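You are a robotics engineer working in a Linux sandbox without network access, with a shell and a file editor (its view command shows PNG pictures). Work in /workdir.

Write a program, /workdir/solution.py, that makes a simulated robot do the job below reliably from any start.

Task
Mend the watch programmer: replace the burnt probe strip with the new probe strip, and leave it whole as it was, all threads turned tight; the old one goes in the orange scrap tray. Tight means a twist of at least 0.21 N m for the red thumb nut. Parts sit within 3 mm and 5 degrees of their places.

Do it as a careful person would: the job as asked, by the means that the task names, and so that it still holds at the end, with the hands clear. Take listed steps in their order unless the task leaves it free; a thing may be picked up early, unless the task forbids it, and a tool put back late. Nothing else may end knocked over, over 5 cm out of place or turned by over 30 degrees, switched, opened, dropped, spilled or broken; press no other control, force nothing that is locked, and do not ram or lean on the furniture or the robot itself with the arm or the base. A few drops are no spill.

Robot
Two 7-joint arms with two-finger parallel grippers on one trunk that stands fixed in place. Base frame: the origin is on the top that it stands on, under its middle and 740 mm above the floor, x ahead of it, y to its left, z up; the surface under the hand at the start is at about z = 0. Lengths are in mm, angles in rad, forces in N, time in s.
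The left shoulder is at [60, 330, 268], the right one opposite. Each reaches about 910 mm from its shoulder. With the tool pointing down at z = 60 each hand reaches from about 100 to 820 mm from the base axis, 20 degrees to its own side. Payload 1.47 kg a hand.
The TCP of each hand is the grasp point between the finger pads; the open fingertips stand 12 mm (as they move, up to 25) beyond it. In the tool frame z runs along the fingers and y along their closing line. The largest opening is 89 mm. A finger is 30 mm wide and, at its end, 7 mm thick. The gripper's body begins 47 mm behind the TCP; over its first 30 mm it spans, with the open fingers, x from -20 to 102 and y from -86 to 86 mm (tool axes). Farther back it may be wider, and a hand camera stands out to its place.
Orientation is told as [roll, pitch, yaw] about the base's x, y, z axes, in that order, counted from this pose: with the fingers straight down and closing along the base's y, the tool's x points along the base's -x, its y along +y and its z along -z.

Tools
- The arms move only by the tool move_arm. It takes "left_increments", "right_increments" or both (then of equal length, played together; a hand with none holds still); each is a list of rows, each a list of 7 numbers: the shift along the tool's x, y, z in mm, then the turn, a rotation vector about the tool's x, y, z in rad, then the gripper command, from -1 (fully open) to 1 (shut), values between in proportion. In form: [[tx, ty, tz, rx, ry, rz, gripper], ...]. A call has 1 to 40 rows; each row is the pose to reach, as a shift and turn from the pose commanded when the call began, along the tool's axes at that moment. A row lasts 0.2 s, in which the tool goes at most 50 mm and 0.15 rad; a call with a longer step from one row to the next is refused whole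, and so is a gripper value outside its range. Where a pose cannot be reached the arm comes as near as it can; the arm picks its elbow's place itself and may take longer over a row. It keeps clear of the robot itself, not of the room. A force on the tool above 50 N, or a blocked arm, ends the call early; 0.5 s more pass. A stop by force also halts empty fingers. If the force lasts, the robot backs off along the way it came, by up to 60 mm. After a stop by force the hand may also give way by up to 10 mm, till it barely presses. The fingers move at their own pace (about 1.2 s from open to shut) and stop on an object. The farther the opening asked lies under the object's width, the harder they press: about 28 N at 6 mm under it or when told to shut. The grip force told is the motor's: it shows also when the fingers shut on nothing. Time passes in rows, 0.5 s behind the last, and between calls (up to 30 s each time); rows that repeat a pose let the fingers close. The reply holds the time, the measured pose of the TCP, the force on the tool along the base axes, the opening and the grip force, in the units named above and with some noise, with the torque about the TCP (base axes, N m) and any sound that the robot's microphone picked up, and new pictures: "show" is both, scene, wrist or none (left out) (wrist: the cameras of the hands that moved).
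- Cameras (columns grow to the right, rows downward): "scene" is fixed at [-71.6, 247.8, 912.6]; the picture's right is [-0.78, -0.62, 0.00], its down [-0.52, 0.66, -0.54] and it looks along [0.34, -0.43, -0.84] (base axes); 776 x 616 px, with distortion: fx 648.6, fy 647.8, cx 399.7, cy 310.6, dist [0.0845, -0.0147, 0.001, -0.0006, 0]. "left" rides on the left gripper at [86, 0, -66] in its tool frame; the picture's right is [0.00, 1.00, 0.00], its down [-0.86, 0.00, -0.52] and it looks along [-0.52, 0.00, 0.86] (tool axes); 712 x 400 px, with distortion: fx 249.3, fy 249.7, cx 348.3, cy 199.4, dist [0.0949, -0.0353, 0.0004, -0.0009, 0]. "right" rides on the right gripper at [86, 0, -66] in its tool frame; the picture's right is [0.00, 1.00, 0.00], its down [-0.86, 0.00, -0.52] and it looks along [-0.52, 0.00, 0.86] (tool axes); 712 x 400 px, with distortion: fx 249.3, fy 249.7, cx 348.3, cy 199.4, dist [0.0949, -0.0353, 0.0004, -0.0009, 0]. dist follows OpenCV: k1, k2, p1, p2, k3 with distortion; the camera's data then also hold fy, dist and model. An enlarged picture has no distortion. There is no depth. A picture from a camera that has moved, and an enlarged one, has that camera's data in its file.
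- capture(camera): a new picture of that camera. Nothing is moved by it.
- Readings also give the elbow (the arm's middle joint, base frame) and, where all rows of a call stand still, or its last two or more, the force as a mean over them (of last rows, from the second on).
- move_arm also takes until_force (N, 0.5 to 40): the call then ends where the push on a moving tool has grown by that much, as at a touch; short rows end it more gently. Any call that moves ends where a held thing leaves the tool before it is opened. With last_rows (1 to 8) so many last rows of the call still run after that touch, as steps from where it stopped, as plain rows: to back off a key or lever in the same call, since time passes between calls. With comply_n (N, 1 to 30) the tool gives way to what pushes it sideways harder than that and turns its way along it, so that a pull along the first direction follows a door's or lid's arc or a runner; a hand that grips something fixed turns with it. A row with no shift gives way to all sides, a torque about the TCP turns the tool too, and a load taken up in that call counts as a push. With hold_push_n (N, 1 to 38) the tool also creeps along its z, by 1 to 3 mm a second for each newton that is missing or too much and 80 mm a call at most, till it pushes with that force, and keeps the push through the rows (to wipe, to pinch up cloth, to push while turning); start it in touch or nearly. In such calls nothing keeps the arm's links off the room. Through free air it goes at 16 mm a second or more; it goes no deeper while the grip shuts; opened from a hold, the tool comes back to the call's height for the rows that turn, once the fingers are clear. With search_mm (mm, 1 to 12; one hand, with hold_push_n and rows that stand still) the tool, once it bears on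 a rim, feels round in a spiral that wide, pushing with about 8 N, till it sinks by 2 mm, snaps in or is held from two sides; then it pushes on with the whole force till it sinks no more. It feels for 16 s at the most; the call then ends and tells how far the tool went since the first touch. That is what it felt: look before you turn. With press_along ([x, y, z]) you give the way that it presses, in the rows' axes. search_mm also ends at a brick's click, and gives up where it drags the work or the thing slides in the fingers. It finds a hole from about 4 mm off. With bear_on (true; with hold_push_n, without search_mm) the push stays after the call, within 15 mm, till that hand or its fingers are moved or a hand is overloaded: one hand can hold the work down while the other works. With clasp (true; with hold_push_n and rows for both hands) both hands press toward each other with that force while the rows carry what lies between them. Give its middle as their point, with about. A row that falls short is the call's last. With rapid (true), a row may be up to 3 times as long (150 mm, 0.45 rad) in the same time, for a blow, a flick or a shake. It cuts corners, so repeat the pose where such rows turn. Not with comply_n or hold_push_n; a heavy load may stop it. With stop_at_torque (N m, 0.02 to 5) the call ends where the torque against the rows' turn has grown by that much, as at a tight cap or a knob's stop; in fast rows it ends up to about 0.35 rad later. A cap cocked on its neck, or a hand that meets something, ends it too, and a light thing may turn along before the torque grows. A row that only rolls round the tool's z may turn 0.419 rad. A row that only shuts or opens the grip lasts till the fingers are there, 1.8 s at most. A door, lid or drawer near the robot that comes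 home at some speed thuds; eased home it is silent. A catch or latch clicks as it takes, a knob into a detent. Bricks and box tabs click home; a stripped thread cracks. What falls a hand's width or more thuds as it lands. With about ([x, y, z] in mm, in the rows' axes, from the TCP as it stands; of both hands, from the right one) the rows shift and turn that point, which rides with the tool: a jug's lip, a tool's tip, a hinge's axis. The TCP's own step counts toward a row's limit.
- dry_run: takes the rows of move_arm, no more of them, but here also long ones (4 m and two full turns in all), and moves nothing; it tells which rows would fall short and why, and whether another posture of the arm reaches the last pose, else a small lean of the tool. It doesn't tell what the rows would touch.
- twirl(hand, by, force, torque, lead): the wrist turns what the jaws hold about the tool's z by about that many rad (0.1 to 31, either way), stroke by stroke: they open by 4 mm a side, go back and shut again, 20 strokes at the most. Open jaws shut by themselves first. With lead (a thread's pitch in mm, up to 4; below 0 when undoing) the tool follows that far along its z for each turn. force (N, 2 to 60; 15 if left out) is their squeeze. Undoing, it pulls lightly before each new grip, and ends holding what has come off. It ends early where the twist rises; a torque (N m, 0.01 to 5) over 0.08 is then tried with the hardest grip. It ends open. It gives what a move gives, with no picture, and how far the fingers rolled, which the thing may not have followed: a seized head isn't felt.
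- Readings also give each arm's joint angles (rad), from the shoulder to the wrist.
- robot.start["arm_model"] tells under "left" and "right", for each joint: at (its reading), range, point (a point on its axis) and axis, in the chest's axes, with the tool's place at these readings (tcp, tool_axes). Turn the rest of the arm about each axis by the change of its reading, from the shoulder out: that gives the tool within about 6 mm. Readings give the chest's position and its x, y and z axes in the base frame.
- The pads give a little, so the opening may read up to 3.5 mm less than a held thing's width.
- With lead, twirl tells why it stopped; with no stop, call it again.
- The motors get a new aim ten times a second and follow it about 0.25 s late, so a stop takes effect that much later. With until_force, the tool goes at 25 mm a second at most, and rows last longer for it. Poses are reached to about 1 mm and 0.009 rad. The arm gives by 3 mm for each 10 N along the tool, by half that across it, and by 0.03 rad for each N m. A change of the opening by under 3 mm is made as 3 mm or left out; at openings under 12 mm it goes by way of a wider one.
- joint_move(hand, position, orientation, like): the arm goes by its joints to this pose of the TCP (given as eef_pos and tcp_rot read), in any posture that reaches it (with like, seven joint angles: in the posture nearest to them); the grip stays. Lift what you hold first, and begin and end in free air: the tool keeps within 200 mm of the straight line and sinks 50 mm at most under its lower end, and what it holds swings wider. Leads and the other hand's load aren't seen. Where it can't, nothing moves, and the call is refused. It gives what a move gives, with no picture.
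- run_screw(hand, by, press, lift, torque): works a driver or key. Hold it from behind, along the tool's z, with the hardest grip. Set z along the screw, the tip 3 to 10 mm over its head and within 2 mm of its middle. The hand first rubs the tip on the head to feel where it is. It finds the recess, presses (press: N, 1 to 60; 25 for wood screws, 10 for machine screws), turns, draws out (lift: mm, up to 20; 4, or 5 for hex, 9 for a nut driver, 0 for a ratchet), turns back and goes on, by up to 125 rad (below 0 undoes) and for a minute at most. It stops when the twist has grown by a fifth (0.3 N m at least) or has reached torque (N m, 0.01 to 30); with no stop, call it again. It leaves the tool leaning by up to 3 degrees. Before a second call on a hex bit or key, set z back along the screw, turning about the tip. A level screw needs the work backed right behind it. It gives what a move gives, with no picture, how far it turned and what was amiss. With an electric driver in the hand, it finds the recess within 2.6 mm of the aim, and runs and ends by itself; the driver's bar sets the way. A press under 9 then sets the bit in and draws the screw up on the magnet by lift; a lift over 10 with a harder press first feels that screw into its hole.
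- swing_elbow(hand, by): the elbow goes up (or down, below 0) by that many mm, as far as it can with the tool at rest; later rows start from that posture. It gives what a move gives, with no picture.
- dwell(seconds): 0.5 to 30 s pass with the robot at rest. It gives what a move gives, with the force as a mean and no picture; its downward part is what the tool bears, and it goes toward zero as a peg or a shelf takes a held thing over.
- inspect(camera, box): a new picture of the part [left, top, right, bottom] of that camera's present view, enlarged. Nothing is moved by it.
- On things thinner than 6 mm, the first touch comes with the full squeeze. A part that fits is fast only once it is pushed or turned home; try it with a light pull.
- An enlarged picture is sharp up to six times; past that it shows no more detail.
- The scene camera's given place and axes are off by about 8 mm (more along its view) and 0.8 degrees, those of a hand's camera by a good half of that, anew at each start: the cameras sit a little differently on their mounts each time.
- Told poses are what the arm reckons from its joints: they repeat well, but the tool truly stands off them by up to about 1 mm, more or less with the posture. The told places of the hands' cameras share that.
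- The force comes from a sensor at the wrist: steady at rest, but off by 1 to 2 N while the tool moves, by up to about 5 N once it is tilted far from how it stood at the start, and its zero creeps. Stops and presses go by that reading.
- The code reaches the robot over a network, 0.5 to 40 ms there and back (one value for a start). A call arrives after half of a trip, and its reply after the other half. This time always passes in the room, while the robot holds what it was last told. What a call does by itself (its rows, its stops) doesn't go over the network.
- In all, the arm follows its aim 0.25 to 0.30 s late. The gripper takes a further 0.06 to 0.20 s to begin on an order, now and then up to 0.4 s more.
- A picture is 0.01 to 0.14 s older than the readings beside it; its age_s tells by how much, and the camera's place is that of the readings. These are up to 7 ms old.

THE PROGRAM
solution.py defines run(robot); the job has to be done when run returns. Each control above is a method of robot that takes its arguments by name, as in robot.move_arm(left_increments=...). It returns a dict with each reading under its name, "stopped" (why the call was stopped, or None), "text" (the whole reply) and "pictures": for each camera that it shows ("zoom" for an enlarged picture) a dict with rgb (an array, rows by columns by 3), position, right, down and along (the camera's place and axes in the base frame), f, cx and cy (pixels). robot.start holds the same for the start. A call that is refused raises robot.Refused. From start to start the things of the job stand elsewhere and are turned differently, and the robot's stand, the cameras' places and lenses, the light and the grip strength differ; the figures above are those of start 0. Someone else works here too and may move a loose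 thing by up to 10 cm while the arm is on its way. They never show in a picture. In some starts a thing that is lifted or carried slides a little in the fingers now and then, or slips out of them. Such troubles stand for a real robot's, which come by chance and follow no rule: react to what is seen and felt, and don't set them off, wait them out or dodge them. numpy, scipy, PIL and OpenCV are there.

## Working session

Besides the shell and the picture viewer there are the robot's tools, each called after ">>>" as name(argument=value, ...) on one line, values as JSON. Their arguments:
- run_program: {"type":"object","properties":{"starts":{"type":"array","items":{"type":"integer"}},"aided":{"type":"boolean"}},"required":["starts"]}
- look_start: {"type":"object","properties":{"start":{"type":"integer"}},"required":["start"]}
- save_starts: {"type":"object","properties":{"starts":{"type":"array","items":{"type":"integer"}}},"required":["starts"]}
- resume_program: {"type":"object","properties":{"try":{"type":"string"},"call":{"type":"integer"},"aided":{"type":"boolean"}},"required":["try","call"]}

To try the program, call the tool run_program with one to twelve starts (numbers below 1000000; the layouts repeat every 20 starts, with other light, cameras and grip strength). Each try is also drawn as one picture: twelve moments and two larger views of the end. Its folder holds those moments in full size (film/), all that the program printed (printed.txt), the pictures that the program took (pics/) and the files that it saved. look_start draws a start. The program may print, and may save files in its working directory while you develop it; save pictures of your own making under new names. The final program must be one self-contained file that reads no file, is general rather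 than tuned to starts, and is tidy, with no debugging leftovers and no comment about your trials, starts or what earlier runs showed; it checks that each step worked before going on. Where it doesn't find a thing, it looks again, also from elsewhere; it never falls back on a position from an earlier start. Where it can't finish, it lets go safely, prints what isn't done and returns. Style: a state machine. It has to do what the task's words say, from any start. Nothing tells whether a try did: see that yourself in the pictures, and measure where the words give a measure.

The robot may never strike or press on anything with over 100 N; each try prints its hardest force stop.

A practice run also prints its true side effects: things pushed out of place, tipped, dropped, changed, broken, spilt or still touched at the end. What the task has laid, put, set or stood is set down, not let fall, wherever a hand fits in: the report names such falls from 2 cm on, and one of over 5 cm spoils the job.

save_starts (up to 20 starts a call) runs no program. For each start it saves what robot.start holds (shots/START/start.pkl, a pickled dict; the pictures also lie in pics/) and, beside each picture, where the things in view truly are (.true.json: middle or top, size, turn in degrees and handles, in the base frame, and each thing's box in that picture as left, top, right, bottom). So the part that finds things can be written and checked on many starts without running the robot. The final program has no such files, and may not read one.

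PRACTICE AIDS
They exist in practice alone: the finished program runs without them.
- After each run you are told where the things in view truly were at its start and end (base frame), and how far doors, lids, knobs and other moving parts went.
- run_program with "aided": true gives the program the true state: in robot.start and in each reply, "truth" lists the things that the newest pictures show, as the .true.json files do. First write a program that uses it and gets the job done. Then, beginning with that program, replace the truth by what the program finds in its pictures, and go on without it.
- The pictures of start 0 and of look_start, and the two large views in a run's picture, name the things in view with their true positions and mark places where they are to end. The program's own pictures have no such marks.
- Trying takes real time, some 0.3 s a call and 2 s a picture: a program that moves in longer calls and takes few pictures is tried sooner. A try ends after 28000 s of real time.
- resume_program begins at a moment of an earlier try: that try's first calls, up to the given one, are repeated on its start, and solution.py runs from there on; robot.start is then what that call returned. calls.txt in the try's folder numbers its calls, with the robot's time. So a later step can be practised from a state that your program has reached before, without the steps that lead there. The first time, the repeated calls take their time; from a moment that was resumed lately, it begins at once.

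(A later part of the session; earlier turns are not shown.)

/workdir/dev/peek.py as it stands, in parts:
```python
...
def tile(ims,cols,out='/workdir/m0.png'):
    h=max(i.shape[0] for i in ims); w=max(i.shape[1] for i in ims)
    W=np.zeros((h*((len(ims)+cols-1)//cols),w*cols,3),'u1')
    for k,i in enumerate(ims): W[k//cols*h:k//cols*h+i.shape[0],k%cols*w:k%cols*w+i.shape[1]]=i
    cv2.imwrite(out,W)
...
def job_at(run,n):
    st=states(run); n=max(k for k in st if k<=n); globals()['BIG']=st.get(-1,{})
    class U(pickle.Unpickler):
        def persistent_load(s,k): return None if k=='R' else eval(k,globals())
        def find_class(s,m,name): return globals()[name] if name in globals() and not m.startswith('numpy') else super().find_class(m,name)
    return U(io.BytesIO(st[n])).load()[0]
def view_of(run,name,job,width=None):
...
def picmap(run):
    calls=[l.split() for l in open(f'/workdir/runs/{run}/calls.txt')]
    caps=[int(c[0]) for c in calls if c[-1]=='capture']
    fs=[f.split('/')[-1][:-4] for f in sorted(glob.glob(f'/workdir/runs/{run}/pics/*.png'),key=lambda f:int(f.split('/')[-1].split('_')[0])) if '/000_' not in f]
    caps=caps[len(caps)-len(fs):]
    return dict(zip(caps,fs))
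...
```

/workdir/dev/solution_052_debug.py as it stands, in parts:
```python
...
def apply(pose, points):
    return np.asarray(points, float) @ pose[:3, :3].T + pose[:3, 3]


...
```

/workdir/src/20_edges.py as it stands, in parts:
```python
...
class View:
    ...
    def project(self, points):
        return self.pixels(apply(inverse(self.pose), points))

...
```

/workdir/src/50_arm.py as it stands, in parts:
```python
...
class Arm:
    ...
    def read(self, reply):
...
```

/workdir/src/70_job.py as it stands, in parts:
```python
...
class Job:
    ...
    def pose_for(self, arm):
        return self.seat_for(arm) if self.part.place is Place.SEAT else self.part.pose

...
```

```bash
cd /workdir && sed -n 481,1000p src/70_job*
```

```text
            raise Setback(f"the fingers meet something beside the {part.name}")
        arm.grip(NEARLY_SHUT)
        if not NEARLY_SHUT + 3 < arm.width < part.kind.size[1] + 10:
            raise Setback(f"the fingers don't have the {part.name}")
        self.held, self.clarity, self.holding = inverse(arm.pose) @ part.pose, 0.0, True
        if part.kind.is_small and part.lean and tool[2, 0] < -0.1:
            self.held = inverse(pitched(min(part.lean + PITCH_RANGE[0], PITCH_RANGE[1])))
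            if not self.choose_anew(Place.TABLE):
                raise Setback(f"there is no room to right the {part.name}")
        return State.LIFT

    def drag(self):
        """Draw a part that the fingers don't get round into the open."""
        ways = [(*self.room.drags(arm, self.part), arm) for arm in self.arms]
        cost, start, end, self.arm = min(ways, key=lambda way: way[0])
        if np.isinf(cost):
            raise Setback(f"no hand gets at the {self.part.name}")
        arm = self.arm
        self.travel(raised(start, 50))
        arm.grip(0)
        arm.sink(start[2, 3] - 12, step=2, force=3)
        arm.aim = arm.pose
        arm.follow(line(arm.aim, at_height(end, arm.aim[2, 3]), step=3), hold_push_n=6, until_force=20)
        arm.aim = arm.pose
        arm.glide(raised(arm.aim, 60))
        arm.grip(self.part.opening)
        return State.FIND

    def turn_over(self):
        """Hand a long part that has tipped over to the other arm, which takes it a quarter turn farther round."""
        giver, taker, part = self.arm, self.room.other(self.arm), self.part
        body = self.held @ part.kind.lie(part.lean)
        along, _, depth = apply(body, part.kind.size[2] / 2 * UP)
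        grip = shift(HANDS_APART * np.sign(along), 0, depth) @ spin(x=-giver.mirror * np.pi / 2) @ shift(z=-OVERHAND)
        stances = {lean: inverse(grip) @ body @ inverse(part.kind.lie(lean)) for lean in np.arange(-1, 3) * np.pi / 2}
        lean = max(stances, key=lambda each: tilt(stances[each]))
        offer = self.room.meeting(giver, grip, load_balls(part.kind, body), part)
        self.travel(offer)
        taker.opening = part.kind.breadth(lean) + 22
        try:
            self.steer(taker, offer @ grip @ shift(z=-STAND_OFF))
            taker.settle(giver.pose @ grip @ shift(z=-50))
            if taker.glide(giver.pose @ grip, step=4, until_force=7):
                raise Setback(f"the {taker.side} fingers meet the {part.name}")
            taker.grip(NEARLY_SHUT)
            if not NEARLY_SHUT + 3 < taker.width < part.kind.breadth(lean) + 3:
                raise Setback(f"the {taker.side} fingers don't get the {part.name}")
            self.arm, self.held, part.lean = taker, stances[lean], lean
        finally:
            free = self.room.other(self.arm)
            free.grip(free.width + 22)
            free.glide(free.aim @ shift(z=-STAND_OFF), step=25)
        if not self.choose_anew(Place.TABLE):
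            raise Setback(f"there is no room to lay the {part.name} down")
        return State.CARRY

    def grasp(self):
        arm, part, kind, tool = self.arm, self.part, self.part.kind, self.approach()
        pose = self.locate([arm.look()], part.pose)
        if pose is None or apart(pose, part.pose) > 4:
            raise Setback(f"the {part.name} is no longer under the hand")
        if arm.glide(tool, step=3.5, until_force=7) and arm.pose[2, 3] > tool[2, 3] + 2:
            raise Setback(f"the fingers meet something beside the {part.name}")
        arm.grip(kind.squeeze)
        if not kind.is_between(arm.width):
            raise Setback(f"the fingers don't have the {part.name}")
        if self.on_stud(part.pose) and self.sense() == DO_UP:
            return State.TIGHTEN
        self.learn_hold()
        if self.on_stud(part.pose):
            return State.UNSCREW
        self.holding, part.place = True, None
        return State.LIFT

    def learn_hold(self):
        """See how the part sits in the fingers while it still rests, as its height and pitch are known then."""
        arm, kind = self.arm, self.part.kind
        views, guess = [arm.look()], self.held.copy()
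        guess[[0, 2], 3] = (inverse(arm.pose) @ self.part.pose)[[0, 2], 3]
        pose, _ = fit(kind, arm.pose @ guess, views, (0, 0, 0, 0, 0, 0) if kind is not NUT else (3, 3, 0, 0, 0, 0),
                      (0.05, 1, 0, 0, 0, 0.01) if kind is not NUT else (1.5, 1.5, 0, 0, 0, 0.1))
        seen, self.clarity = refine(kind.shape, pose, views, IN_HAND if kind is not NUT else NUT_IN_HAND)
        print("   seen %.2f" % self.clarity, (inverse(pose) @ seen)[:3, 3])
        if kind is NUT:
            pose[:3, :3] = seen[:3, :3] = (arm.pose @ guess)[:3, :3]
        self.held, self.seen = inverse(arm.pose) @ pose, inverse(arm.pose) @ seen

    def wrench(self, nut):
        return Wrench(self.arm, nut, self.part.seat[2, 3], self.stroke_window(self.arm)[0])

    def unscrew(self):
        self.part.place, self.part.twist = None, 0.0
        self.wrench(self.part.pose).run_off()
        self.holding = True
        return State.LIFT

    def lift(self):
        """Draw the part straight up, clear of what it stands in."""
        arm, part = self.arm, self.part
        foot = arm.pose @ self.held
        clear = {Place.SEAT: part.seat[2, 3] + part.kind.entry + 6, Place.TRAY: 40, Place.TABLE: 12}
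        rise = max(clear[self.room.place_under(foot)] - apply(foot, part.kind.ends)[:, 2].min(), 3)
        if arm.glide(raised(arm.aim, rise), step=5, until_force=15):
            part.pose, self.holding = arm.pose @ self.held, False
            raise Setback(f"the {part.name} sticks")
        self.check_hold()
        return State.TURN_OVER if part.needs_turning_over and not self.setbacks > SETBACKS_A_STEP else State.CARRY

    def check_hold(self):
        """See whether the part has slid in the fingers."""
        arm, kind = self.arm, self.part.kind
        if arm.width < arm.opening + 3:
            raise Slipped(f"the {self.part.name} has left the fingers")
        if not self.clarity:
            return
        views, guess = [arm.look()], arm.pose @ self.seen
        if kind is NUT:
            pose, share = fit(kind, guess, views, (4.5, 4.5, 0, 0, 0, 0), NUT_IN_HAND)
            pose[:3, :3] = guess[:3, :3]
        else:
            pose, share = refine(kind.shape, guess, views, IN_HAND)
            pads = arm.pose @ shift(z=finger_length(arm.width) - 10)
            for sideways, swing in itertools.product((0, 12), (0, 0.16, -0.16, 0.32, -0.32, 0.48, -0.48)):
                if share < (0.7 if sideways else 0.9) * self.clarity:
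                    sunk = pads @ shift(z=4.5) @ spin(y=swing) @ inverse(pads) @ guess
                    slid, more = fit(kind, sunk, views, (sideways, 0, 4.5, 0, 0.08, 0), IN_HAND)
                    pose, share = (slid, more) if more > share + 0.05 else (pose, share)
        print("   share %.2f of %.2f" % (share, self.clarity))
        if share < 0.7 * self.clarity:
            self.clarity = 0
            raise Setback(f"the {self.part.name} isn't seen in the fingers as it was")
        seen = inverse(arm.pose) @ pose
        self.seen, self.held = seen, seen @ inverse(self.seen) @ self.held
        if self.target is Place.SEAT and tilt(spin(x=np.pi) @ self.held) > 0.12:
            raise Setback(f"the {self.part.name} has swung in the fingers")

    # ------------------------------------------------------------ bringing it and setting it down

    def carry(self):
        """Bring the part over its goal."""
        self.bring()
        if self.target is Place.TRAY and not self.is_over_tray():
            self.aim_at_tray()
            self.bring()
        return State.ENTER if self.target is Place.SEAT else State.LOWER

    def bring(self):
        height = self.part.kind.entry + 12 if self.target is Place.SEAT else CARRY_FLOOR
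        height = TRAY_BOX[1][2] + MARGIN if self.target is Place.TRAY else height
        self.travel(raised(self.goal, height) @ inverse(self.held))
        self.check_hold()

    def held_view(self):
        view = self.arm.look()
        view.blinds.append((self.arm.pose @ self.held @ self.part.kind.lie(self.part.lean), *self.part.kind.box))
        return view

    def is_over_tray(self):
        """Whether the tray's rim shows all round the part in the hand."""
        _, share = fit_tray(self.room.tray, [self.held_view()], reach=12)
        print("   over tray %.2f" % share)
        return share > 0.5

    def note_tray(self, views):
        """See where the tray stands now. Tells whether it was seen."""
        room = self.room
        score, pose = find_tray(views, Chart.around(room.tray, 300))
        print("   tray", round(score, 2), pose[:2, 3], heading(pose))
        room.tray = pose if score > 0.45 else room.tray
        return score > 0.45

    def aim_at_tray(self):
        """Look for the tray from beside its place, where the strip in the hand doesn't hide it."""
        tool = raised(self.goal @ inverse(self.held), 130)
        sides = [tool @ shift(45, y) @ spin(z=roll) for roll in (0, 0.6, -0.6) for y in (-120, 120)]
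        while (pose := self.easiest(sides)) is not None:
            sides = [side for side in sides if side is not pose]
            self.travel(pose)
            if self.note_tray([self.held_view()]) or self.note_tray([each.look() for each in self.parked]):
                if self.choose_anew(Place.TRAY) or self.choose_anew(Place.TABLE):
                    return
                break
        raise Setback("the hand doesn't get over the tray")

    def enter(self):
        """Feel the part onto the ends of its studs or between its brackets."""
        arm, kind = self.arm, self.part.kind
        if kind is NUT:
            return self.enter_nut()
        height, inside = kind.entry, max(kind.entry - 9, 2)
        for probe in PROBES[self.setbacks % 2]:
            goal = self.goal @ shift(*probe)
            tool = goal @ inverse(self.held)
            arm.settle(raised(tool, height + 4))
            arm.sink(tool[2, 3] + inside - 3, step=1.0, force=3)
            print("   probe", probe, (arm.pose - tool)[:3, 3].round(1), arm.force, arm.torque)
            height = arm.pose[2, 3] - tool[2, 3]
            if height < inside:
                self.goal = goal
                return State.CENTRE if kind.entry > STUD_NECK else State.LOWER
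            arm.glide(raised(arm.aim, 5), rest=1)
            self.check_hold()
        raise Setback(f"the {self.part.name} doesn't go in")

    def centre(self):
        """The studs are thicker below their ends, so feel out the middle of the play before going down."""
        arm = self.arm
        level, neck = arm.aim[2, 3], (self.goal @ inverse(self.held))[2, 3] + self.part.kind.entry - STUD_NECK
        for _ in range(5):
            middle = arm.feel_play(at_height(arm.aim, level), reach=3.2)
            print("   centre", (inverse(self.goal) @ middle @ self.held)[:2, 3], wrap(heading(middle @ self.held) - heading(self.goal)) * 1000)
            arm.settle(middle)
            self.goal = at_height(middle @ self.held, self.goal[2, 3])
            arm.sink(neck - 7, step=1.0, force=3)
            print("   neck", round(arm.pose[2, 3] - neck, 1))
            if arm.pose[2, 3] < neck - 4.5:
                return State.LOWER
        raise Setback(f"the {self.part.name} doesn't go down its studs")

    def enter_nut(self):
        arm, tool = self.arm, self.goal @ inverse(self.held)
        arm.settle(raised(tool, NUT.entry + 3))
        if not arm.glide(raised(tool, THREAD_LENGTH - 4), step=1.0, until_force=3):
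            raise Setback(f"the {self.part.name} misses its stud")
        touch = arm.pose[2, 3] - tool[2, 3]
        if touch > THREAD_LENGTH + 1.5:
            arm.feel_in(push=5, reach=5)
        height = arm.pose[2, 3] - tool[2, 3]
        print("   nut", round(touch, 1), round(height, 1), (arm.pose - tool)[:2, 3], arm.force)
        if height > max(THREAD_LENGTH + 3, touch - 4.5):
            raise Setback(f"the {self.part.name} doesn't go onto its stud")
        return State.SCREW

    def lower(self):
        """Feel the part down till it rests."""
        arm, tool = self.arm, self.goal @ inverse(self.held)
        if self.target is not Place.SEAT:
            arm.glide(raised(tool, arm.aim[2, 3] - tool[2, 3]))
        arm.sink(tool[2, 3] + 8, step=4, force=5)
        arm.sink(tool[2, 3] - 7, step=1.0, force=3)
        print("   down", (arm.pose - tool)[:3, 3].round(1), arm.force, arm.torque)
        if arm.pose[2, 3] > tool[2, 3] + 10:
            if self.target is Place.TABLE:
                self.room.taken.append((None, (self.goal, *self.part.kind.box, 0)))
            raise Setback(f"the {self.part.name} stops short of its place")
        if self.target is Place.SEAT:
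            self.check_hold()
            print("   ends", apply(inverse(self.goal) @ arm.pose @ self.held, self.part.kind.ends)[:, 2])
        return State.RELEASE

    def screw(self):
        """Start the nut on its thread and run it down."""
        wrench = self.wrench(self.arm.pose @ self.held)
        wrench.catch()
        self.part.pose, self.holding = self.goal, False
        wrench.run_on()
        return State.RELEASE

    def tighten(self):
        step, nut = self.steps[0], self.part
        wrench = self.wrench(nut.pose)
        wrench.seat()
        if step.twist > SEATED:
            twist = wrench.tighten(step.twist)
            print(f"The {nut.name} stands {twist:.2f} N m.")
            if twist < 0.75 * step.twist:
                raise Setback(f"the {nut.name} doesn't get tight")
        if step.slack:
            wrench.regrip(UNDO)
            wrench.turn(UNDO * step.slack, step=0.1)
        nut.twist = step.twist
        return State.RELEASE

    def release(self):
        arm = self.arm
        self.part.pose, self.holding = self.goal, False
        arm.grip(self.part.opening)
        clear, above = raised(arm.aim, 25), self.hover(arm.aim)
        with contextlib.suppress(OutOfReach):
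            arm.follow(line(arm.aim, clear, 12) + line(clear, above) + [above])
        return State.VERIFY if self.clarity else State.FIND

    def verify(self):
        """See that the part lies where it was meant to."""
        part = self.part
        views = self.look_twice() if self.target is Place.SEAT else [self.arm.look()]
        if self.target is Place.TRAY:
            self.note_tray(views)
        pose = self.locate(views, part.pose)
        if pose is not None:
            self.note(pose)
        if pose is None or part.place is not self.target:
            raise Setback(f"the {part.name} isn't seen {self.target.value}")
        return State.NEXT

    # ------------------------------------------------------------ after a setback

    def recover(self):
        """Try again with the part in hand, or set it down; with an empty hand, get clear and look for it."""
        arm, given_up = self.arm, self.setbacks > SETBACKS_A_STEP
        if self.part is None:
            return State.WITHDRAW if self.setbacks > 2 else State.SURVEY
        if self.holding and self.setbacks <= SETBACKS_A_STEP + 2:
            self.choose_anew(Place.TABLE)
            return State.LIFT
        if self.holding:
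            self.holding = False
            arm.sink(self.part.kind.grip_height - 7, step=2, force=4)
        if arm not in self.parked:
            arm.grip(self.part.opening)
            with contextlib.suppress(OutOfReach):
                arm.glide(at_height(arm.aim, max(arm.aim[2, 3], 150)), rest=1)
        return State.WITHDRAW if given_up else State.FIND

    def survey_near(self, centre):
        """Views of a place from all round, by the arm that suits it."""
        last = self.arm
        self.arm = min(self.arms, key=lambda arm: abs(apart(centre, arm.base) - 330) + 60 * (arm is not last))
        return self.views_round(centre, np.array(ALL_ROUND) + 0.15 * (self.setbacks - 1))

    def examine(self, centre, first=True):
        """Look at a place from all round. Tells whether the part is near there, and notes how it lies."""
        part, room, views = self.part, self.room, self.survey_near(centre)
        if len(views) < 2:
            return False
        kind, volume = part.kind, room.volume(centre, views, part)
        ways = list(seek_small(kind, volume) if kind.is_small else seek_long(kind, volume, self.seat_for(self.arm)))
        for each in sorted(ways, key=lambda way: -way[0])[:3]: print("   way", round(each[0]), room.likelihood(part.kind, *each[1:]), each[1][:3, 3], round(np.degrees(heading(each[1]))), round(tilt(each[1]), 2), round(each[2], 1))
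        if not ways:
            return False
        _, stance, part.lean = max(ways, key=lambda way: way[0] * room.likelihood(kind, *way[1:]))
        self.note(stance if part.lean else facing_like(stance, part.pose))
        self.lost = [each for each in self.lost if each is not part]
        return self.examine(stance, first=False) if first and apart(stance, centre) > 80 else True

    def find(self):
        """Look for the part round where it was last. A fallen plate may have strewn its modules over the table."""
        if self.part.kind is BARE_PLATE:
            self.room.map_table(self.overview(LOOKOUTS[0]))
        if self.part.pose is None:
            self.part.pose = self.seat_for(self.arm)
        return State.NEXT if self.examine(self.part.pose) else State.SEARCH

    def search(self):
        """Look for the part all over the table, and then closely at the likeliest places."""
        part, room = self.part, self.room
        spots = [part.kind.blot.find([view], room.chart, blinds=room.blinds(part))
                 for view in self.overview(LOOKOUTS[self.setbacks % len(LOOKOUTS)])]
        spots.sort(key=lambda spot: -spot[0])
        places = [pose for score, pose in spots if score > 0.25] + [room.device, room.tray]
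        for k, place in enumerate(places):
            if all(apart(place, other) > 80 for other in places[:k]) and self.examine(place):
                return State.NEXT
        raise Setback(f"the {part.name} is nowhere to be seen")

    # ------------------------------------------------------------ the end

    def inspect(self):
        """A last look at the whole programmer."""
        views = self.views_round(self.room.device, (-0.7, 0.7))
        _, share = refine(whole_shape(), self.device_for[self.arm], views, (1, 1, 1, 0, 0, 0.005))
        print("   whole", share)
        print("The programmer is whole again." if share > 0.5 else "The programmer doesn't look as it did.")
        return State.WITHDRAW

    def withdraw(self):
        for step in self.steps:
            print(f"Not done: {step}.")
        for arm in sorted(self.arms, key=lambda each: each is not self.arm):
            self.park(arm)
        return State.END


def run(robot):
    Job(robot).run()
```

```bash
cd /workdir && cat build.sh dev/debug.py dev/drop.py dev/res.sh dev/old.py dev/dr.sh dev/sm.sh dev/peek.py dev/ed.py dev/ik.py; ls runs | tail -30
```

```text
#!/bin/bash
# without arguments: the clean program; with arguments: development build with these files appended
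cd /workdir
if [ $# -eq 0 ]; then cat src/*.py | grep -v 'print("   \|^DEBUG = ' > solution.py; else cat src/*.py "$@" > solution.py; fi
python3 -m py_compile solution.py


# ======== development wrapper
import pickle, io, time
np.set_printoptions(precision=2, suppress=True, linewidth=200)
RESUME = None
BIG = {}
STOP = None
class Counting:
    def __init__(s, r): s.__dict__.update(r=r, n=0, clock=0, truth=[], last=None)
    def __getattr__(s, k):
        v = getattr(s.r, k)
        if k in ("start", "Refused"): return v
        def f(**kw):
            s.n += 1
            rep = v(**kw); s.clock = rep.get("clock", s.clock)
            if rep.get("truth"):
                for t in rep["truth"]:
                    if t["name"] in ("leaflet", "orange scrap tray") and "centre" in t:
                        o = s.__dict__.setdefault("was", {}).get(t["name"], t["centre"]); s.was[t["name"]] = t["centre"]
                        if np.linalg.norm(np.subtract(o, t["centre"])) > 3: print("   !! MOVED", s.n, t["name"], o, t["centre"])
                s.truth = rep["truth"]
            t = rep.get("text", "")
            for l in t.split("\n"):
                if "sound" in l or "out of reach" in l or ("fall short" in l): print("   !!", s.n, l[:170])
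            if rep.get("stopped") and "as was asked" not in rep["stopped"]: print("   !!", s.n, rep["stopped"][:150], *[(rep[a + "_elbow"], rep[a + "_joint angles"]) for a in ("left", "right") if "blocked" in rep["stopped"] and a in rep["stopped"]])
            return rep
        return f
_fit = fit
def fit(kind, guess, views, spans, freedom):
    p, sh = _fit(kind, guess, views, spans, freedom)
    d = inverse(guess) @ p
    print("   fit %.2f" % sh, d[:3, 3].round(1), (1000 * rotvec(d[:3, :3])).round().astype(int), "at", p[:3, 3].round(1))
    return p, sh
_cal = calibrate
def calibrate(views, guess, camera):
    p, sh = _cal(views, guess, camera)
    print("   cal %.2f n=%d" % (sh, len(views)), camera.error[:3], (1000 * camera.error[3:]).round(), p[:2, 3], "%.4f" % heading(p))
    return p, sh
_tighten = Wrench.turn
def _turn(self, angle, step=0.4, **stops):
    r0 = self.arm.roll(self.arm.aim); s = _tighten(self, angle, step, **stops)
    LOG.append(f"{self.arm.roll(self.arm.aim) - r0:.2f}:{self.arm.torque[2]:.2f}:{np.linalg.norm(self.arm.force[:2]):.0f}" if abs(angle) > 0.06 else f"{self.arm.torque[2]:.2f}")
    return s
LOG = []
Wrench.turn = _turn
_ch = Job.check_hold
def _check(self):
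    h0 = self.held.copy()
    try: _ch(self)
    finally:
        d = inverse(h0) @ self.held; p = self.arm.pose @ self.held
        c = apply(p, (0, 0, {BAR: 9, PLATE: 5.7, STRIP: 10, BURNT_STRIP: 10, NUT: 9.5, MODULE: 5.5, BARE_PLATE: 5.7}[self.part.kind]))
        t = true_of(self, tname(self.part), c)
        s = f"   hold d {d[:3, 3].round(1)} {(1000 * rotvec(d[:3, :3])).round().astype(int)}"
        if t: s += f" | true-est {((np.array(t['centre']) - c) @ self.arm.pose[:3, :3]).round(1)} span {t['foot_top_z'][1] - t['foot_top_z'][0]:.0f} est tilt {1000 * tilt(p):.0f}"
        print(s)
Job.check_hold = _check
KINDS = dict(NUT=NUT, BAR=BAR, PLATE=PLATE, STRIP=STRIP, BURNT_STRIP=BURNT_STRIP, MODULE=MODULE, BARE_PLATE=BARE_PLATE)
def run(robot):
    import sys, traceback
    out = sys.stdout; sys.stdout = open("log.txt", "w", buffering=1)
    try: _run(robot)
    except Exception: traceback.print_exc(file=sys.stdout)
    finally:
        sys.stdout.close(); sys.stdout = out
        L = [l.strip()[:110] for l in open("log.txt") if any(k in l for k in ("Setback", "MOVED", "Error", "SUMMARY"))]
        print("\n".join(L[-2:]))
def _run(robot):
    R = Counting(robot)
    class P(pickle.Pickler):
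        def persistent_id(s, o):
            if o is R: return "R"
            if isinstance(o, Kind): return [k for k, v in KINDS.items() if v is o][0]
            if isinstance(o, enum.Enum): return type(o).__name__ + "." + o.name
            if isinstance(o, View): return "None"
            if isinstance(o, Chart): return "Chart()"
            if isinstance(o, np.ndarray) and o.size > 20000:
                BIG.setdefault(hash(o.tobytes()), o); return f"BIG[{hash(o.tobytes())}]"
            if isinstance(o, type) and o.__module__ == Job.__module__: return o.__name__
    class U(pickle.Unpickler):
        def persistent_load(s, k): return R if k == "R" else eval(k)
    saved = {-1: BIG}
    if RESUME:
        found = []
        for name, call in RESUME:
            old = pickle.load(open(f"/workdir/runs/{name}/states.pkl", "rb")); BIG.update(old.get(-1, {}))
            job, state = U(io.BytesIO(old[call])).load(); del old
            miss = sum(np.linalg.norm(a.pose[:3, 3] - robot.start[a.side + "_eef_pos"]) for a in job.arms)
            found.append((miss, name, call, job, state))
        miss, name, R.n, job, state = min(found, key=lambda f: f[0]); del found
        print("resumed", name, R.n, "miss", round(miss, 1))
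        if "prepare" in globals(): state = prepare(job, state) or state
    else:
        job, state = Job(R), State.SURVEY
    try:
        while state is not State.END:
            b = io.BytesIO(); P(b).dump((job, state)); saved[R.n] = b.getvalue()
            extra = ""
            if state is State.SIGHT:
                extra = f"{job.arm.side} tool {inverse(job.held)[:2, 3].round()} roll {job.arm.roll(job.pose_for(job.arm) @ inverse(job.held)):.1f} -> {job.target.name} {job.goal[:2, 3].round()} {np.degrees(heading(job.goal)):.0f} roll {job.arm.roll(job.goal @ inverse(job.held)):.1f}"
            if state not in (State.NEXT, State.PLAN): print(f"[{R.n} {R.clock:.0f}s] {state.name} {job.part.name if job.part and state is State.SIGHT else ''} {extra}")
            if STOP and STOP(job, state): break
            state = job.advance(state)
            if LOG: print("   turns", " ".join(LOG)); LOG.clear()
        print("SUMMARY calls", R.n, "clock", round(R.clock), "MB", __import__("resource").getrusage(0).ru_maxrss // 1000, "left", [str(s) for s in job.steps][:1])
    finally:
        pickle.dump(saved, open("states.pkl", "wb"))
def tname(part): return "watch module" if part.carrier else part.name.replace("left ", "").replace("right ", "")
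def true_of(job, name, near):
    c=[t for t in job.robot.truth if name in t["name"] and "centre" in t]
    return min(c,key=lambda t:np.linalg.norm(np.array(t["centre"])-near)) if c else None

# ---- practice only: let go of the part somewhere on a carry, to exercise the recovery
import random
DROP_CHANCE = 0.4
DROP_ONLY = None
_follow, _travel, _examine = Arm.follow, Job.travel, Job.examine
_armed = {}
def travel(self, goal):
    if "rng" not in _armed: _armed.update(rng=random.Random(int(abs(self.room.device[0, 3] * 1e4)) + SEED), seen=set())
    key = len(self.steps)
    if self.holding and self.clarity and key not in _armed["seen"] and sys._getframe(1).f_code.co_name in ("bring",):
        _armed["seen"].add(key)
        if _armed["rng"].random() < DROP_CHANCE and (DROP_ONLY is None or self.part.kind in DROP_ONLY): _armed["job"] = self
    _travel(self, goal)
def follow(self, poses, openings=None, **stops):
    job = _armed.pop("job", None)
    if job is None: return _follow(self, poses, openings, **stops)
    k = _armed["rng"].randrange(len(poses) - 1)
    _follow(self, poses[:k + 2], ([self.opening] * k + [self.width + 8] * 2))
    print("SUMMARY drop", job.part.name, "to", job.target.name, "row", k, "of", len(poses), "foot", (inverse(job.room.device) @ poses[k] @ job.held)[:3, 3].round())
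    raise Slipped("let go")
def examine(self, centre, first=True):
    ok = _examine(self, centre, first)
    if not first: return ok
    p = self.part; c = apply(p.pose @ p.kind.lie(p.lean), (0, 0, p.kind.size[2] / 2))
    t = true_of(self, tname(p), c)
    print("SUMMARY exam", ok, p.place and p.place.name, "lean %.1f tilt %.2f" % (p.lean, tilt(p.pose)), c.round(), t and (t["centre"], t["tilt"]))
    return ok
import sys
SEED = 0
Arm.follow, Job.travel, Job.examine = follow, travel, examine
#!/bin/bash
# dev/res.sh "RUN:CALL RUN:CALL" [python lines...]: build for a resume; cuts down the state files for that
cd /workdir; python3 - "$1" > /tmp/res.py <<'PY'
import sys,pickle,os
out=[]
for a in sys.argv[1].split():
    r,c=a.split(':'); c=int(c); d=f'/workdir/runs/cut/{r}_{c}'
    if not os.path.exists(d+'/states.pkl'):
        os.makedirs(d,exist_ok=True); s=pickle.load(open(f'/workdir/runs/{r}/states.pkl','rb'))
        pickle.dump({-1:s.get(-1,{}),c:s[c]},open(d+'/states.pkl','wb'))
    out.append((f'cut/{r}_{c}',c))
print('RESUME=%r'%out)
PY
shift; for l in "$@"; do echo "$l" >> /tmp/res.py; done
echo "DROP_CHANCE=0" > /tmp/nodrop.py
./build.sh dev/debug.py dev/drop.py /tmp/nodrop.py dev/old.py /tmp/res.py

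def prepare(job, state):
    """Bring a state of run 035 or before up to date."""
    if not hasattr(job, "modules"):
        names = {p.name: p for p in job.room.parts}
        job.bar, job.plate = names["clamp bar"], names["nest plate"]
        job.modules = [Part(f"watch module {k}", MODULE, shift(x, 0, 8), Place.SEAT, job.plate) for k, x in enumerate(NESTS_X, 1)]
        job.room.parts += job.modules
        job.lost = []
        if job.part is job.plate: job.plate.kind = BARE_PLATE
        for arm in job.arms: arm.is_wound_up = False; arm.beyond = []
    job.counts_due = getattr(job, 'counts_due', 3)
    job.room.walls = [(job.room.device, low, np.add(low, 4000), 0) for low in ((620, -2000, -2000), (-2000, 400, -2000))]
    job.setbacks = min(job.setbacks, 1); job.plans = 0
    return globals().get("START_AT", state)
#!/bin/bash
# drop summary
for d in /workdir/runs/$1_start${2:-*}; do echo "== $(basename $d)"; grep -E "Setback|MOVED|Traceback|Error|SUMMARY|left the tool|passed its limit" $d/log.txt | grep -v "let go" | sed 's/SUMMARY //; s/Setback in /! /; s/thumb nut/nut/g; s/probe //g; s/\. / /g; s/\.\]/]/g; s/\.0\b//g; s/  */ /g' | cut -c1-105 | uniq -c | sed 's/^ *1 //' | head -${3:-24}; done
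#!/bin/bash
# summary of runs: dev/sm.sh 027
for d in /workdir/runs/$1_start*; do echo "== $(basename $d)"; grep -E "Setback|MOVED|sound|Traceback|Error|SUMMARY|left the tool|passed its limit|doesn't look" $d/log.txt | cut -c1-${2:-130} | head -${3:-14}; done
"""Offline access to a run: job states, pictures, overlays."""
import glob, io, json, pickle, sys, types
for _f in sorted(glob.glob('/workdir/src/*.py')): exec(open(_f).read())
np.set_printoptions(precision=2,suppress=True,linewidth=180)
def loadpic(path):
    p=json.load(open(path.replace('.png','.json'))); p['rgb']=cv2.imread(path)[...,::-1].copy(); return p
def overlay(view,items,sc=1):
    im=cv2.resize(view.rgb.astype('u1')[...,::-1],None,fx=sc,fy=sc,interpolation=cv2.INTER_CUBIC)
    for shape,pose in items:
        s=Scan(view,shape,pose,1)
        if s.count:
            for u in s.origin: cv2.circle(im,tuple(np.rint(((u+.5)*sc-.5)*16).astype(int)),16,(0,255,255),-1,cv2.LINE_AA,4)
    return im
def tile(ims,cols,out='/workdir/m0.png'):
    h=max(i.shape[0] for i in ims); w=max(i.shape[1] for i in ims)
    W=np.zeros((h*((len(ims)+cols-1)//cols),w*cols,3),'u1')
    for k,i in enumerate(ims): W[k//cols*h:k//cols*h+i.shape[0],k%cols*w:k%cols*w+i.shape[1]]=i
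    cv2.imwrite(out,W)
def ortho(view,pose,xr,yr,z,res):
    X,Y=np.meshgrid(np.arange(xr[0],xr[1],res),np.arange(yr[1],yr[0],-res))
    return view.sample(view.rgb,view.project(apply(pose,np.dstack([X,Y,X*0+z])))).astype('u1')[...,::-1].copy()
def states(run): return pickle.load(open(f'/workdir/runs/{run}/states.pkl','rb'))
def job_at(run,n):
    st=states(run); n=max(k for k in st if k<=n); globals()['BIG']=st.get(-1,{})
    class U(pickle.Unpickler):
        def persistent_load(s,k): return None if k=='R' else eval(k,globals())
        def find_class(s,m,name): return globals()[name] if name in globals() and not m.startswith('numpy') else super().find_class(m,name)
    return U(io.BytesIO(st[n])).load()[0]
def view_of(run,name,job,width=None):
    side=name.split('_')[1]
    arm=[a for a in job.arms if a.side==side]
    v=View(loadpic(f'/workdir/runs/{run}/pics/{name}.png'), arm[0].camera if arm else Camera())
    if arm:
        axes=np.column_stack([(0,1,0),(-.857,0,-.516),(-.516,0,.857)])
        v.tool=v.told@inverse(frame((86,0,-66),turn(rotvec(axes))))
        if width:
            a=types.SimpleNamespace(width=width,pose=v.tool); v.blinds=Arm.fingers(a)
    return v
def picmap(run):
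    calls=[l.split() for l in open(f'/workdir/runs/{run}/calls.txt')]
    caps=[int(c[0]) for c in calls if c[-1]=='capture']
    fs=[f.split('/')[-1][:-4] for f in sorted(glob.glob(f'/workdir/runs/{run}/pics/*.png'),key=lambda f:int(f.split('/')[-1].split('_')[0])) if '/000_' not in f]
    caps=caps[len(caps)-len(fs):]
    return dict(zip(caps,fs))
def held_view(run,c,m):
    job=job_at(run,c); arm=job.arm
    v=View(loadpic(f'/workdir/runs/{run}/pics/{m[c]}.png'),arm.camera,arm.fingers()); return job,v
import re
def state_list(run): return [(int(a),b) for a,b in re.findall(r'^\[(\d+) \d+s\] (\w+)',open(f'/workdir/runs/{run}/log.txt').read(),re.M)]
def sub(p,a,b,n=1):
    s=open(p).read(); assert s.count(a)>=1,(p,a); s=s.replace(a,b) if n==0 else s.replace(a,b,n); open(p,'w').write(s)
def between(p,start,end,new):
    s=open(p).read(); i=s.index(start); j=s.index(end,i+1); open(p,'w').write(s[:i]+new+s[j:])
J='/workdir/src/70_job.py'; A='/workdir/src/50_arm.py'; W='/workdir/src/55_wrench.py'; G='/workdir/src/60_planning.py'; P='/workdir/src/45_parts.py'; S='/workdir/src/30_shapes.py'; C='/workdir/src/40_colours.py'; E='/workdir/src/20_edges.py'; F='/workdir/src/10_frames.py'; H='/workdir/src/00_header.py'; D='/workdir/dev/debug.py'
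import pickle, numpy as np, glob
exec(open('/workdir/src/00_header.py').read()); exec(open('/workdir/src/10_frames.py').read())
from scipy.optimize import least_squares
st=pickle.load(open(sorted(glob.glob('/workdir/shots/*/start.pkl'))[0],'rb'))
def fk(side,q):
    m=st['arm_model'][side]; T=np.eye(4); pts=[]
    for a,p,ax,qq in zip(m['at'],m['point'],m['axis'],q):
        pts.append(apply(T,p)+st['chest position'])
        T=T@shift(*p)@frame(axes=turn(np.array(ax)*(qq-a)))@shift(*-np.array(p))
    return shift(*st['chest position'])@T@frame(m['tcp'],np.array(m['tool_axes']).T), pts
def ik(side,goal,q0):
    def r(x):
        q=np.r_[x[:2],0,x[2:]]; d=inverse(goal)@fk(side,q)[0]
        return np.r_[d[:3,3],200*rotvec(d[:3,:3])]
    s=least_squares(r,np.r_[q0[:2],q0[3:]]); return np.r_[s.x[:2],0,s.x[2:]], s.cost
if __name__=='__main__':
    np.set_printoptions(precision=2,suppress=True,linewidth=200)
    for side in ('left','right'):
        m=st['arm_model'][side]; print(side, m['axis'][0], fk(side,st[side+'_joint angles'])[0].round(2), st[side+'_eef_pos'], st[side+'_tcp_rot'])
    for yaw in np.radians([-90,-60,-30,0,30,60]):
      for x in (340,420):
        out=[]
        for side,s,facing in (('right',-1,0),('left',1,np.pi)):
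            g=flat(x,0,200,yaw)@shift(35*-s)@spin(x=-s*np.pi/4)@downward(0,0,0,facing)
            m=st['arm_model'][side]; base=np.add(m['point'][0],st['chest position'])[:2]; mir=np.sign(m['axis'][0][2])
            w=apply(g,(0,0,-250)); b=np.arctan2(*(w[:2]-base)[::-1]); roll=wrap(heading(g)-b)
            q,c=ik(side,g,[mir*b,0,0,2,0,1.2,-mir*roll]); out.append(f"{side} {q} c{c:.0f} roll {roll:.2f}")
        print(round(np.degrees(yaw)),x,' | '.join(out))
050_start106
050_start107
050_start108
050_start109
051_start104
051_start108
051_start109
052_start110
052_start111
052_start112
052_start113
052_start114
052_start115
052_start116
052_start117
052_start118
052_start119
053_start120
053_start121
053_start122
053_start123
053_start124
053_start125
053_start126
053_start127
053_start128
053_start129
053_start130
053_start131
cut
```

```bash
cd /workdir && grep -n -E "^\[|Setback|fit " runs/053_start122/log.txt | sed -n '/\[4[89][0-9] /,$p' | head -60; cat > /tmp/p1.py <<'E'
exec(open('/workdir/dev/peek.py').read())
ims=[]
for run,c in (('053_start122',511),('053_start122',524),('053_start125',389),('053_start125',401),('052_start115',383),('052_start115',395)):
    m=picmap(run); c=min(k for k in m if k>=c); job=job_at(run,c); v=view_of(run,m[c],job)
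    pose=job.pose_for(job.arm)
    u=v.project(apply(pose,(0,0,13))).astype(int)
    im=v.rgb.astype('u1')[...,::-1]
    im=cv2.getRectSubPix(im,(130,130),tuple(map(float,u))); ims.append(cv2.resize(im,None,fx=3,fy=3,interpolation=cv2.INTER_CUBIC))
tile(ims,3)
E
python3 /tmp/p1.py
```

```text
304:[482 911s] RECOVER  
305:[484 913s] FIND  
306:   fit 0.79 [ 0.6 -0.4 -0.1] [  -1    7 -177] at [379.5 210.7  83.9]
309:[493 935s] SIGHT left thumb nut left tool [-0. -0.] roll 1.8 -> SEAT [379. 211.] -90 roll 1.8
310:   fit 0.65 [ 0.1  0.4 -0. ] [   0    0 -435] at [379.3 210.7  84. ]
312:[495 942s] GRASP  
313:   fit 0.79 [ 0.2  0.1 -0. ] [   0    0 -415] at [379.5 210.4  84. ]
314:[503 950s] TIGHTEN  
317:[504 954s] RELEASE  
318:[506 957s] VERIFY  
319:   fit 0.85 [-0.1 -0.2 -1.2] [0 0 4] at [378.7 210.8  82.8]
322:[509 958s] SIGHT right thumb nut left tool [-0. -0.] roll 1.8 -> SEAT [381. -19.] -90 roll 1.8
323:   fit 0.53 [-0.1 -0.3  0. ] [   0    0 -312] at [380.5 -19.2  84. ]
324:Setback in SIGHT: the right thumb nut isn't where it was
325:[511 962s] RECOVER  
326:[513 963s] FIND  
327:   fit 0.76 [ 0.5 -0.4 -0.6] [-10   3 -44] at [379.8 -19.5  83.4]
330:[522 986s] SIGHT right thumb nut left tool [-0. -0.] roll 1.8 -> SEAT [381. -19.] -90 roll 1.8
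331:   fit 0.55 [-0.2 -0.3  0. ] [   0    0 -237] at [380.5 -19.1  84. ]
332:Setback in SIGHT: the right thumb nut isn't where it was
333:[524 993s] RECOVER  
334:[526 994s] FIND  
335:   fit 0.71 [ 0.1 -0.1 -0.6] [ -7   1 -35] at [379.9 -19.5  83.4]
338:[535 1016s] SIGHT right thumb nut left tool [-0. -0.] roll 1.8 -> SEAT [381. -19.] -90 roll 1.8
339:   fit 0.57 [-0.5 -0.8  0. ] [   0    0 -219] at [379.9 -18.8  84. ]
340:Setback in SIGHT: the right thumb nut isn't where it was
341:[537 1023s] RECOVER  
342:[539 1025s] FIND  
343:   fit 0.79 [-0.3  0.1  1. ] [ -2  16 -32] at [379.6 -19.4  83.5]
346:[547 1046s] SIGHT right thumb nut left tool [-0. -0.] roll 1.8 -> SEAT [381. -19.] -90 roll 1.8
347:   fit 0.50 [-0.  -0.3  0. ] [   0    0 -263] at [380.4 -19.3  84. ]
348:Setback in SIGHT: the right thumb nut isn't where it was
349:[549 1054s] RECOVER  
350:[551 1055s] FIND  
351:   fit 0.81 [ 0.2 -0.1  1.1] [ -1  -3 -44] at [379.8 -19.5  83.6]
354:[559 1076s] SIGHT right thumb nut left tool [-0. -0.] roll 1.8 -> SEAT [381. -19.] -90 roll 1.8
355:   fit 0.54 [-0.3 -0.9  0. ] [   0    0 -226] at [379.9 -18.9  84. ]
356:Setback in SIGHT: the right thumb nut isn't where it was
357:[561 1084s] RECOVER  
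358:[563 1086s] FIND  
359:   fit 0.75 [-0.2  0.1 -0.6] [  5   3 -48] at [379.6 -19.4  83.4]
362:[571 1107s] SIGHT right thumb nut left tool [-0. -0.] roll 1.8 -> SEAT [381. -19.] -90 roll 1.8
363:   fit 0.58 [-0.1 -0.2  0. ] [   0    0 -264] at [380.6 -19.2  84. ]
364:Setback in SIGHT: the right thumb nut isn't where it was
365:[573 1115s] RECOVER  
366:[575 1117s] FIND  
367:   fit 0.76 [ 0.4  0.3 -0.4] [ -3   1 -19] at [380.  -19.6  83.6]
370:[581 1133s] SIGHT right thumb nut left tool [-0. -0.] roll 1.8 -> SEAT [381. -19.] -90 roll 1.8
371:   fit 0.53 [-0.6 -1.   0. ] [   0    0 -230] at [379.8 -18.7  84. ]
372:Setback in SIGHT: the right thumb nut isn't where it was
373:[583 1139s] RECOVER  
374:[585 1141s] FIND  
375:   fit 0.72 [-0.2  0.3 -0.4] [  1 -13 -32] at [380.1 -19.8  83.6]
378:[591 1156s] SIGHT right thumb nut left tool [-0. -0.] roll 1.8 -> SEAT [381. -19.] -90 roll 1.8
379:   fit 0.54 [-0.2 -0.4  0. ] [   0    0 -266] at [380.4 -19.1  84. ]
380:Setback in SIGHT: the right thumb nut isn't where it was
381:[593 1162s] RECOVER  
382:[595 1164s] WITHDRAW  
```

View /workdir/m0.png

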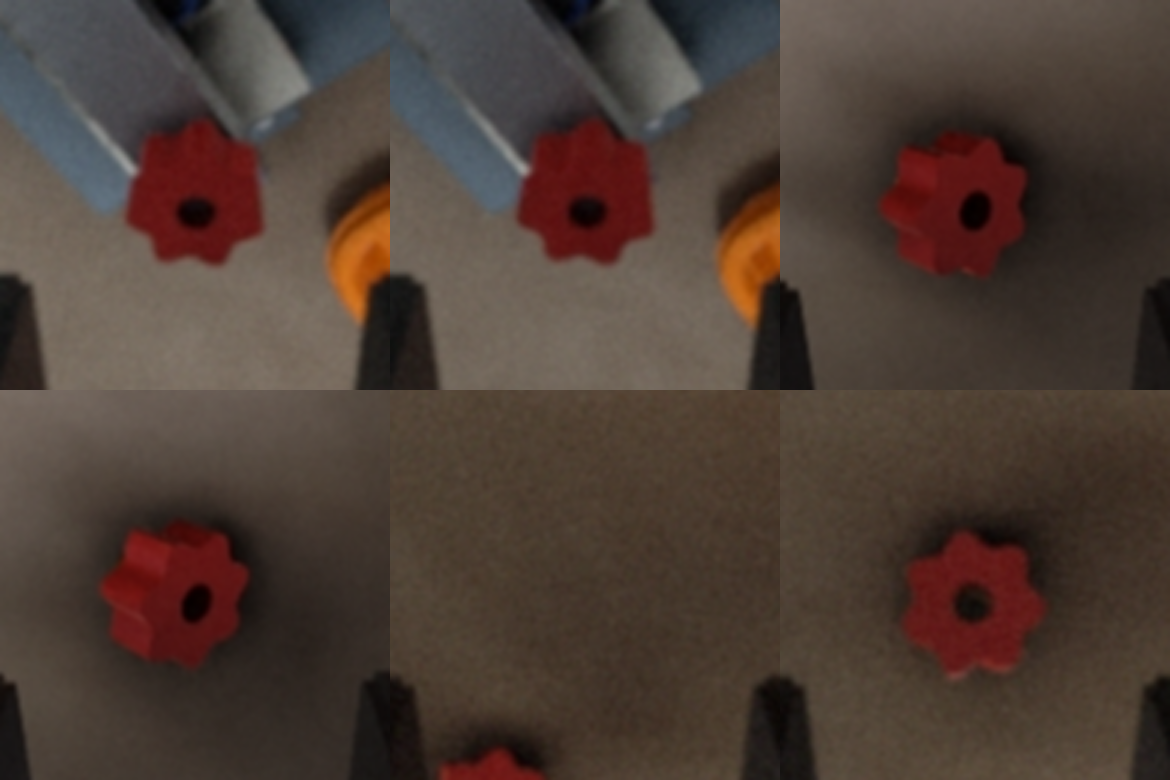

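```bash
cd /workdir && cat dev/tseek.py; ls runs | sed 's/_start.*//' | sort | uniq -c | awk '{printf "%s:%s ", $2, $1}'; du -sh runs
```

```text
"""Offline test of seek_long on the FIND states of runs: python3 dev/tseek.py RUNGLOB... """
exec(open('/workdir/dev/peek.py').read())
import time, os
def cases(pattern):
    for d in sorted(glob.glob(f'/workdir/runs/{pattern}')):
        run=os.path.basename(d); log=open(d+'/log.txt').read()
        for mt in re.finditer(r'^\[(\d+) \d+s\] FIND.*?\n(.*?)(?=^\[\d+ \d+s\]|\Z)',log,re.M|re.S):
            t=re.search(r"SUMMARY exam .*\(\[(.*?)\], (\d+)\)|SUMMARY fell .*'centre': \[(.*?)\].*'tilt': (\d+)",mt.group(2))
            if t: yield run,int(mt.group(1)),np.array(eval(t.group(1) or t.group(3))),int(t.group(2) or t.group(4))
def load(run,n):
    m=picmap(run); job=job_at(run,n); nxt=min([c for c,s in state_list(run) if c>n]+[10**6])
    names=[m[c] for c in sorted(m) if n<c<=nxt]
    names=(names[3:] if any('scene' in f for f in names[:3]) else names[4:] if len({f[-4:] for f in names[:4]})>1 else names)[:4]
    views=[view_of(run,f,job,[a for a in job.arms if a.side in f][0].width) for f in names]
    if not names: return job,[]
    job.arm=[a for a in job.arms if a.side in names[0]][0]
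    return job,views
def test(run,n,true,ttilt,show=0):
    job=job_at(run,n)
    if job.part.kind is NUT: return
    job,views=load(run,n); part=job.part; room=job.room
    t=time.time()
    if len(views)<2: return
    volume=room.volume(part.pose,views,part)
    ways=sorted(seek_long(part.kind,volume,job.seat_for(job.arm)),key=lambda w:-w[0]*room.likelihood(part.kind,*w[1:]))
    def desc(w):
        c=apply(w[1]@part.kind.lie(w[2]),(0,0,6 if part.kind is PLATE else part.kind.size[2]/2))
        return c,'ev %4.0f x%.2f lean %4.1f tilt %.2f err %s'%(w[0],room.likelihood(part.kind,*w[1:]),w[2],tilt(w[1]),(c-true).round())
    ok=bool(ways) and np.linalg.norm(desc(ways[0])[0]-true)<7 and abs(np.degrees(tilt(ways[0][1]@part.kind.lie(ways[0][2])))-ttilt)<25
    print('OK ' if ok else 'BAD',run,n,part.name[:9],true.round(),ttilt,'%.0fs'%(time.time()-t),'|',' | '.join(desc(w)[1] for w in ways[:2 if ok else 3]),flush=True)
    return [overlay(v,[(part.kind.shape,ways[0][1]@part.kind.lie(ways[0][2]))] if ways else []) for v in views]
def job(c): test(*c)
if __name__=='__main__':
    cs=[]; seen=set()
    for a in sys.argv[1:]:
        for c in cases(a):
            key=(c[0],tuple(c[2]))
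            if key not in seen and job_at(c[0],c[1]).part.kind is not NUT: seen.add(key); cs.append(c)
    import multiprocessing as mp
    cv2.setNumThreads(1)
    with mp.Pool(2) as p: p.map(job,cs,1)
030:1 031:6 032:2 033:12 034:2 035:10 037:2 038:12 039:3 040:1 041:1 042:1 043:1 044:1 045:1 046:1 047:1 048:1 049:1 050:10 051:3 052:10 053:12 cut:1 9.1G	runs
```

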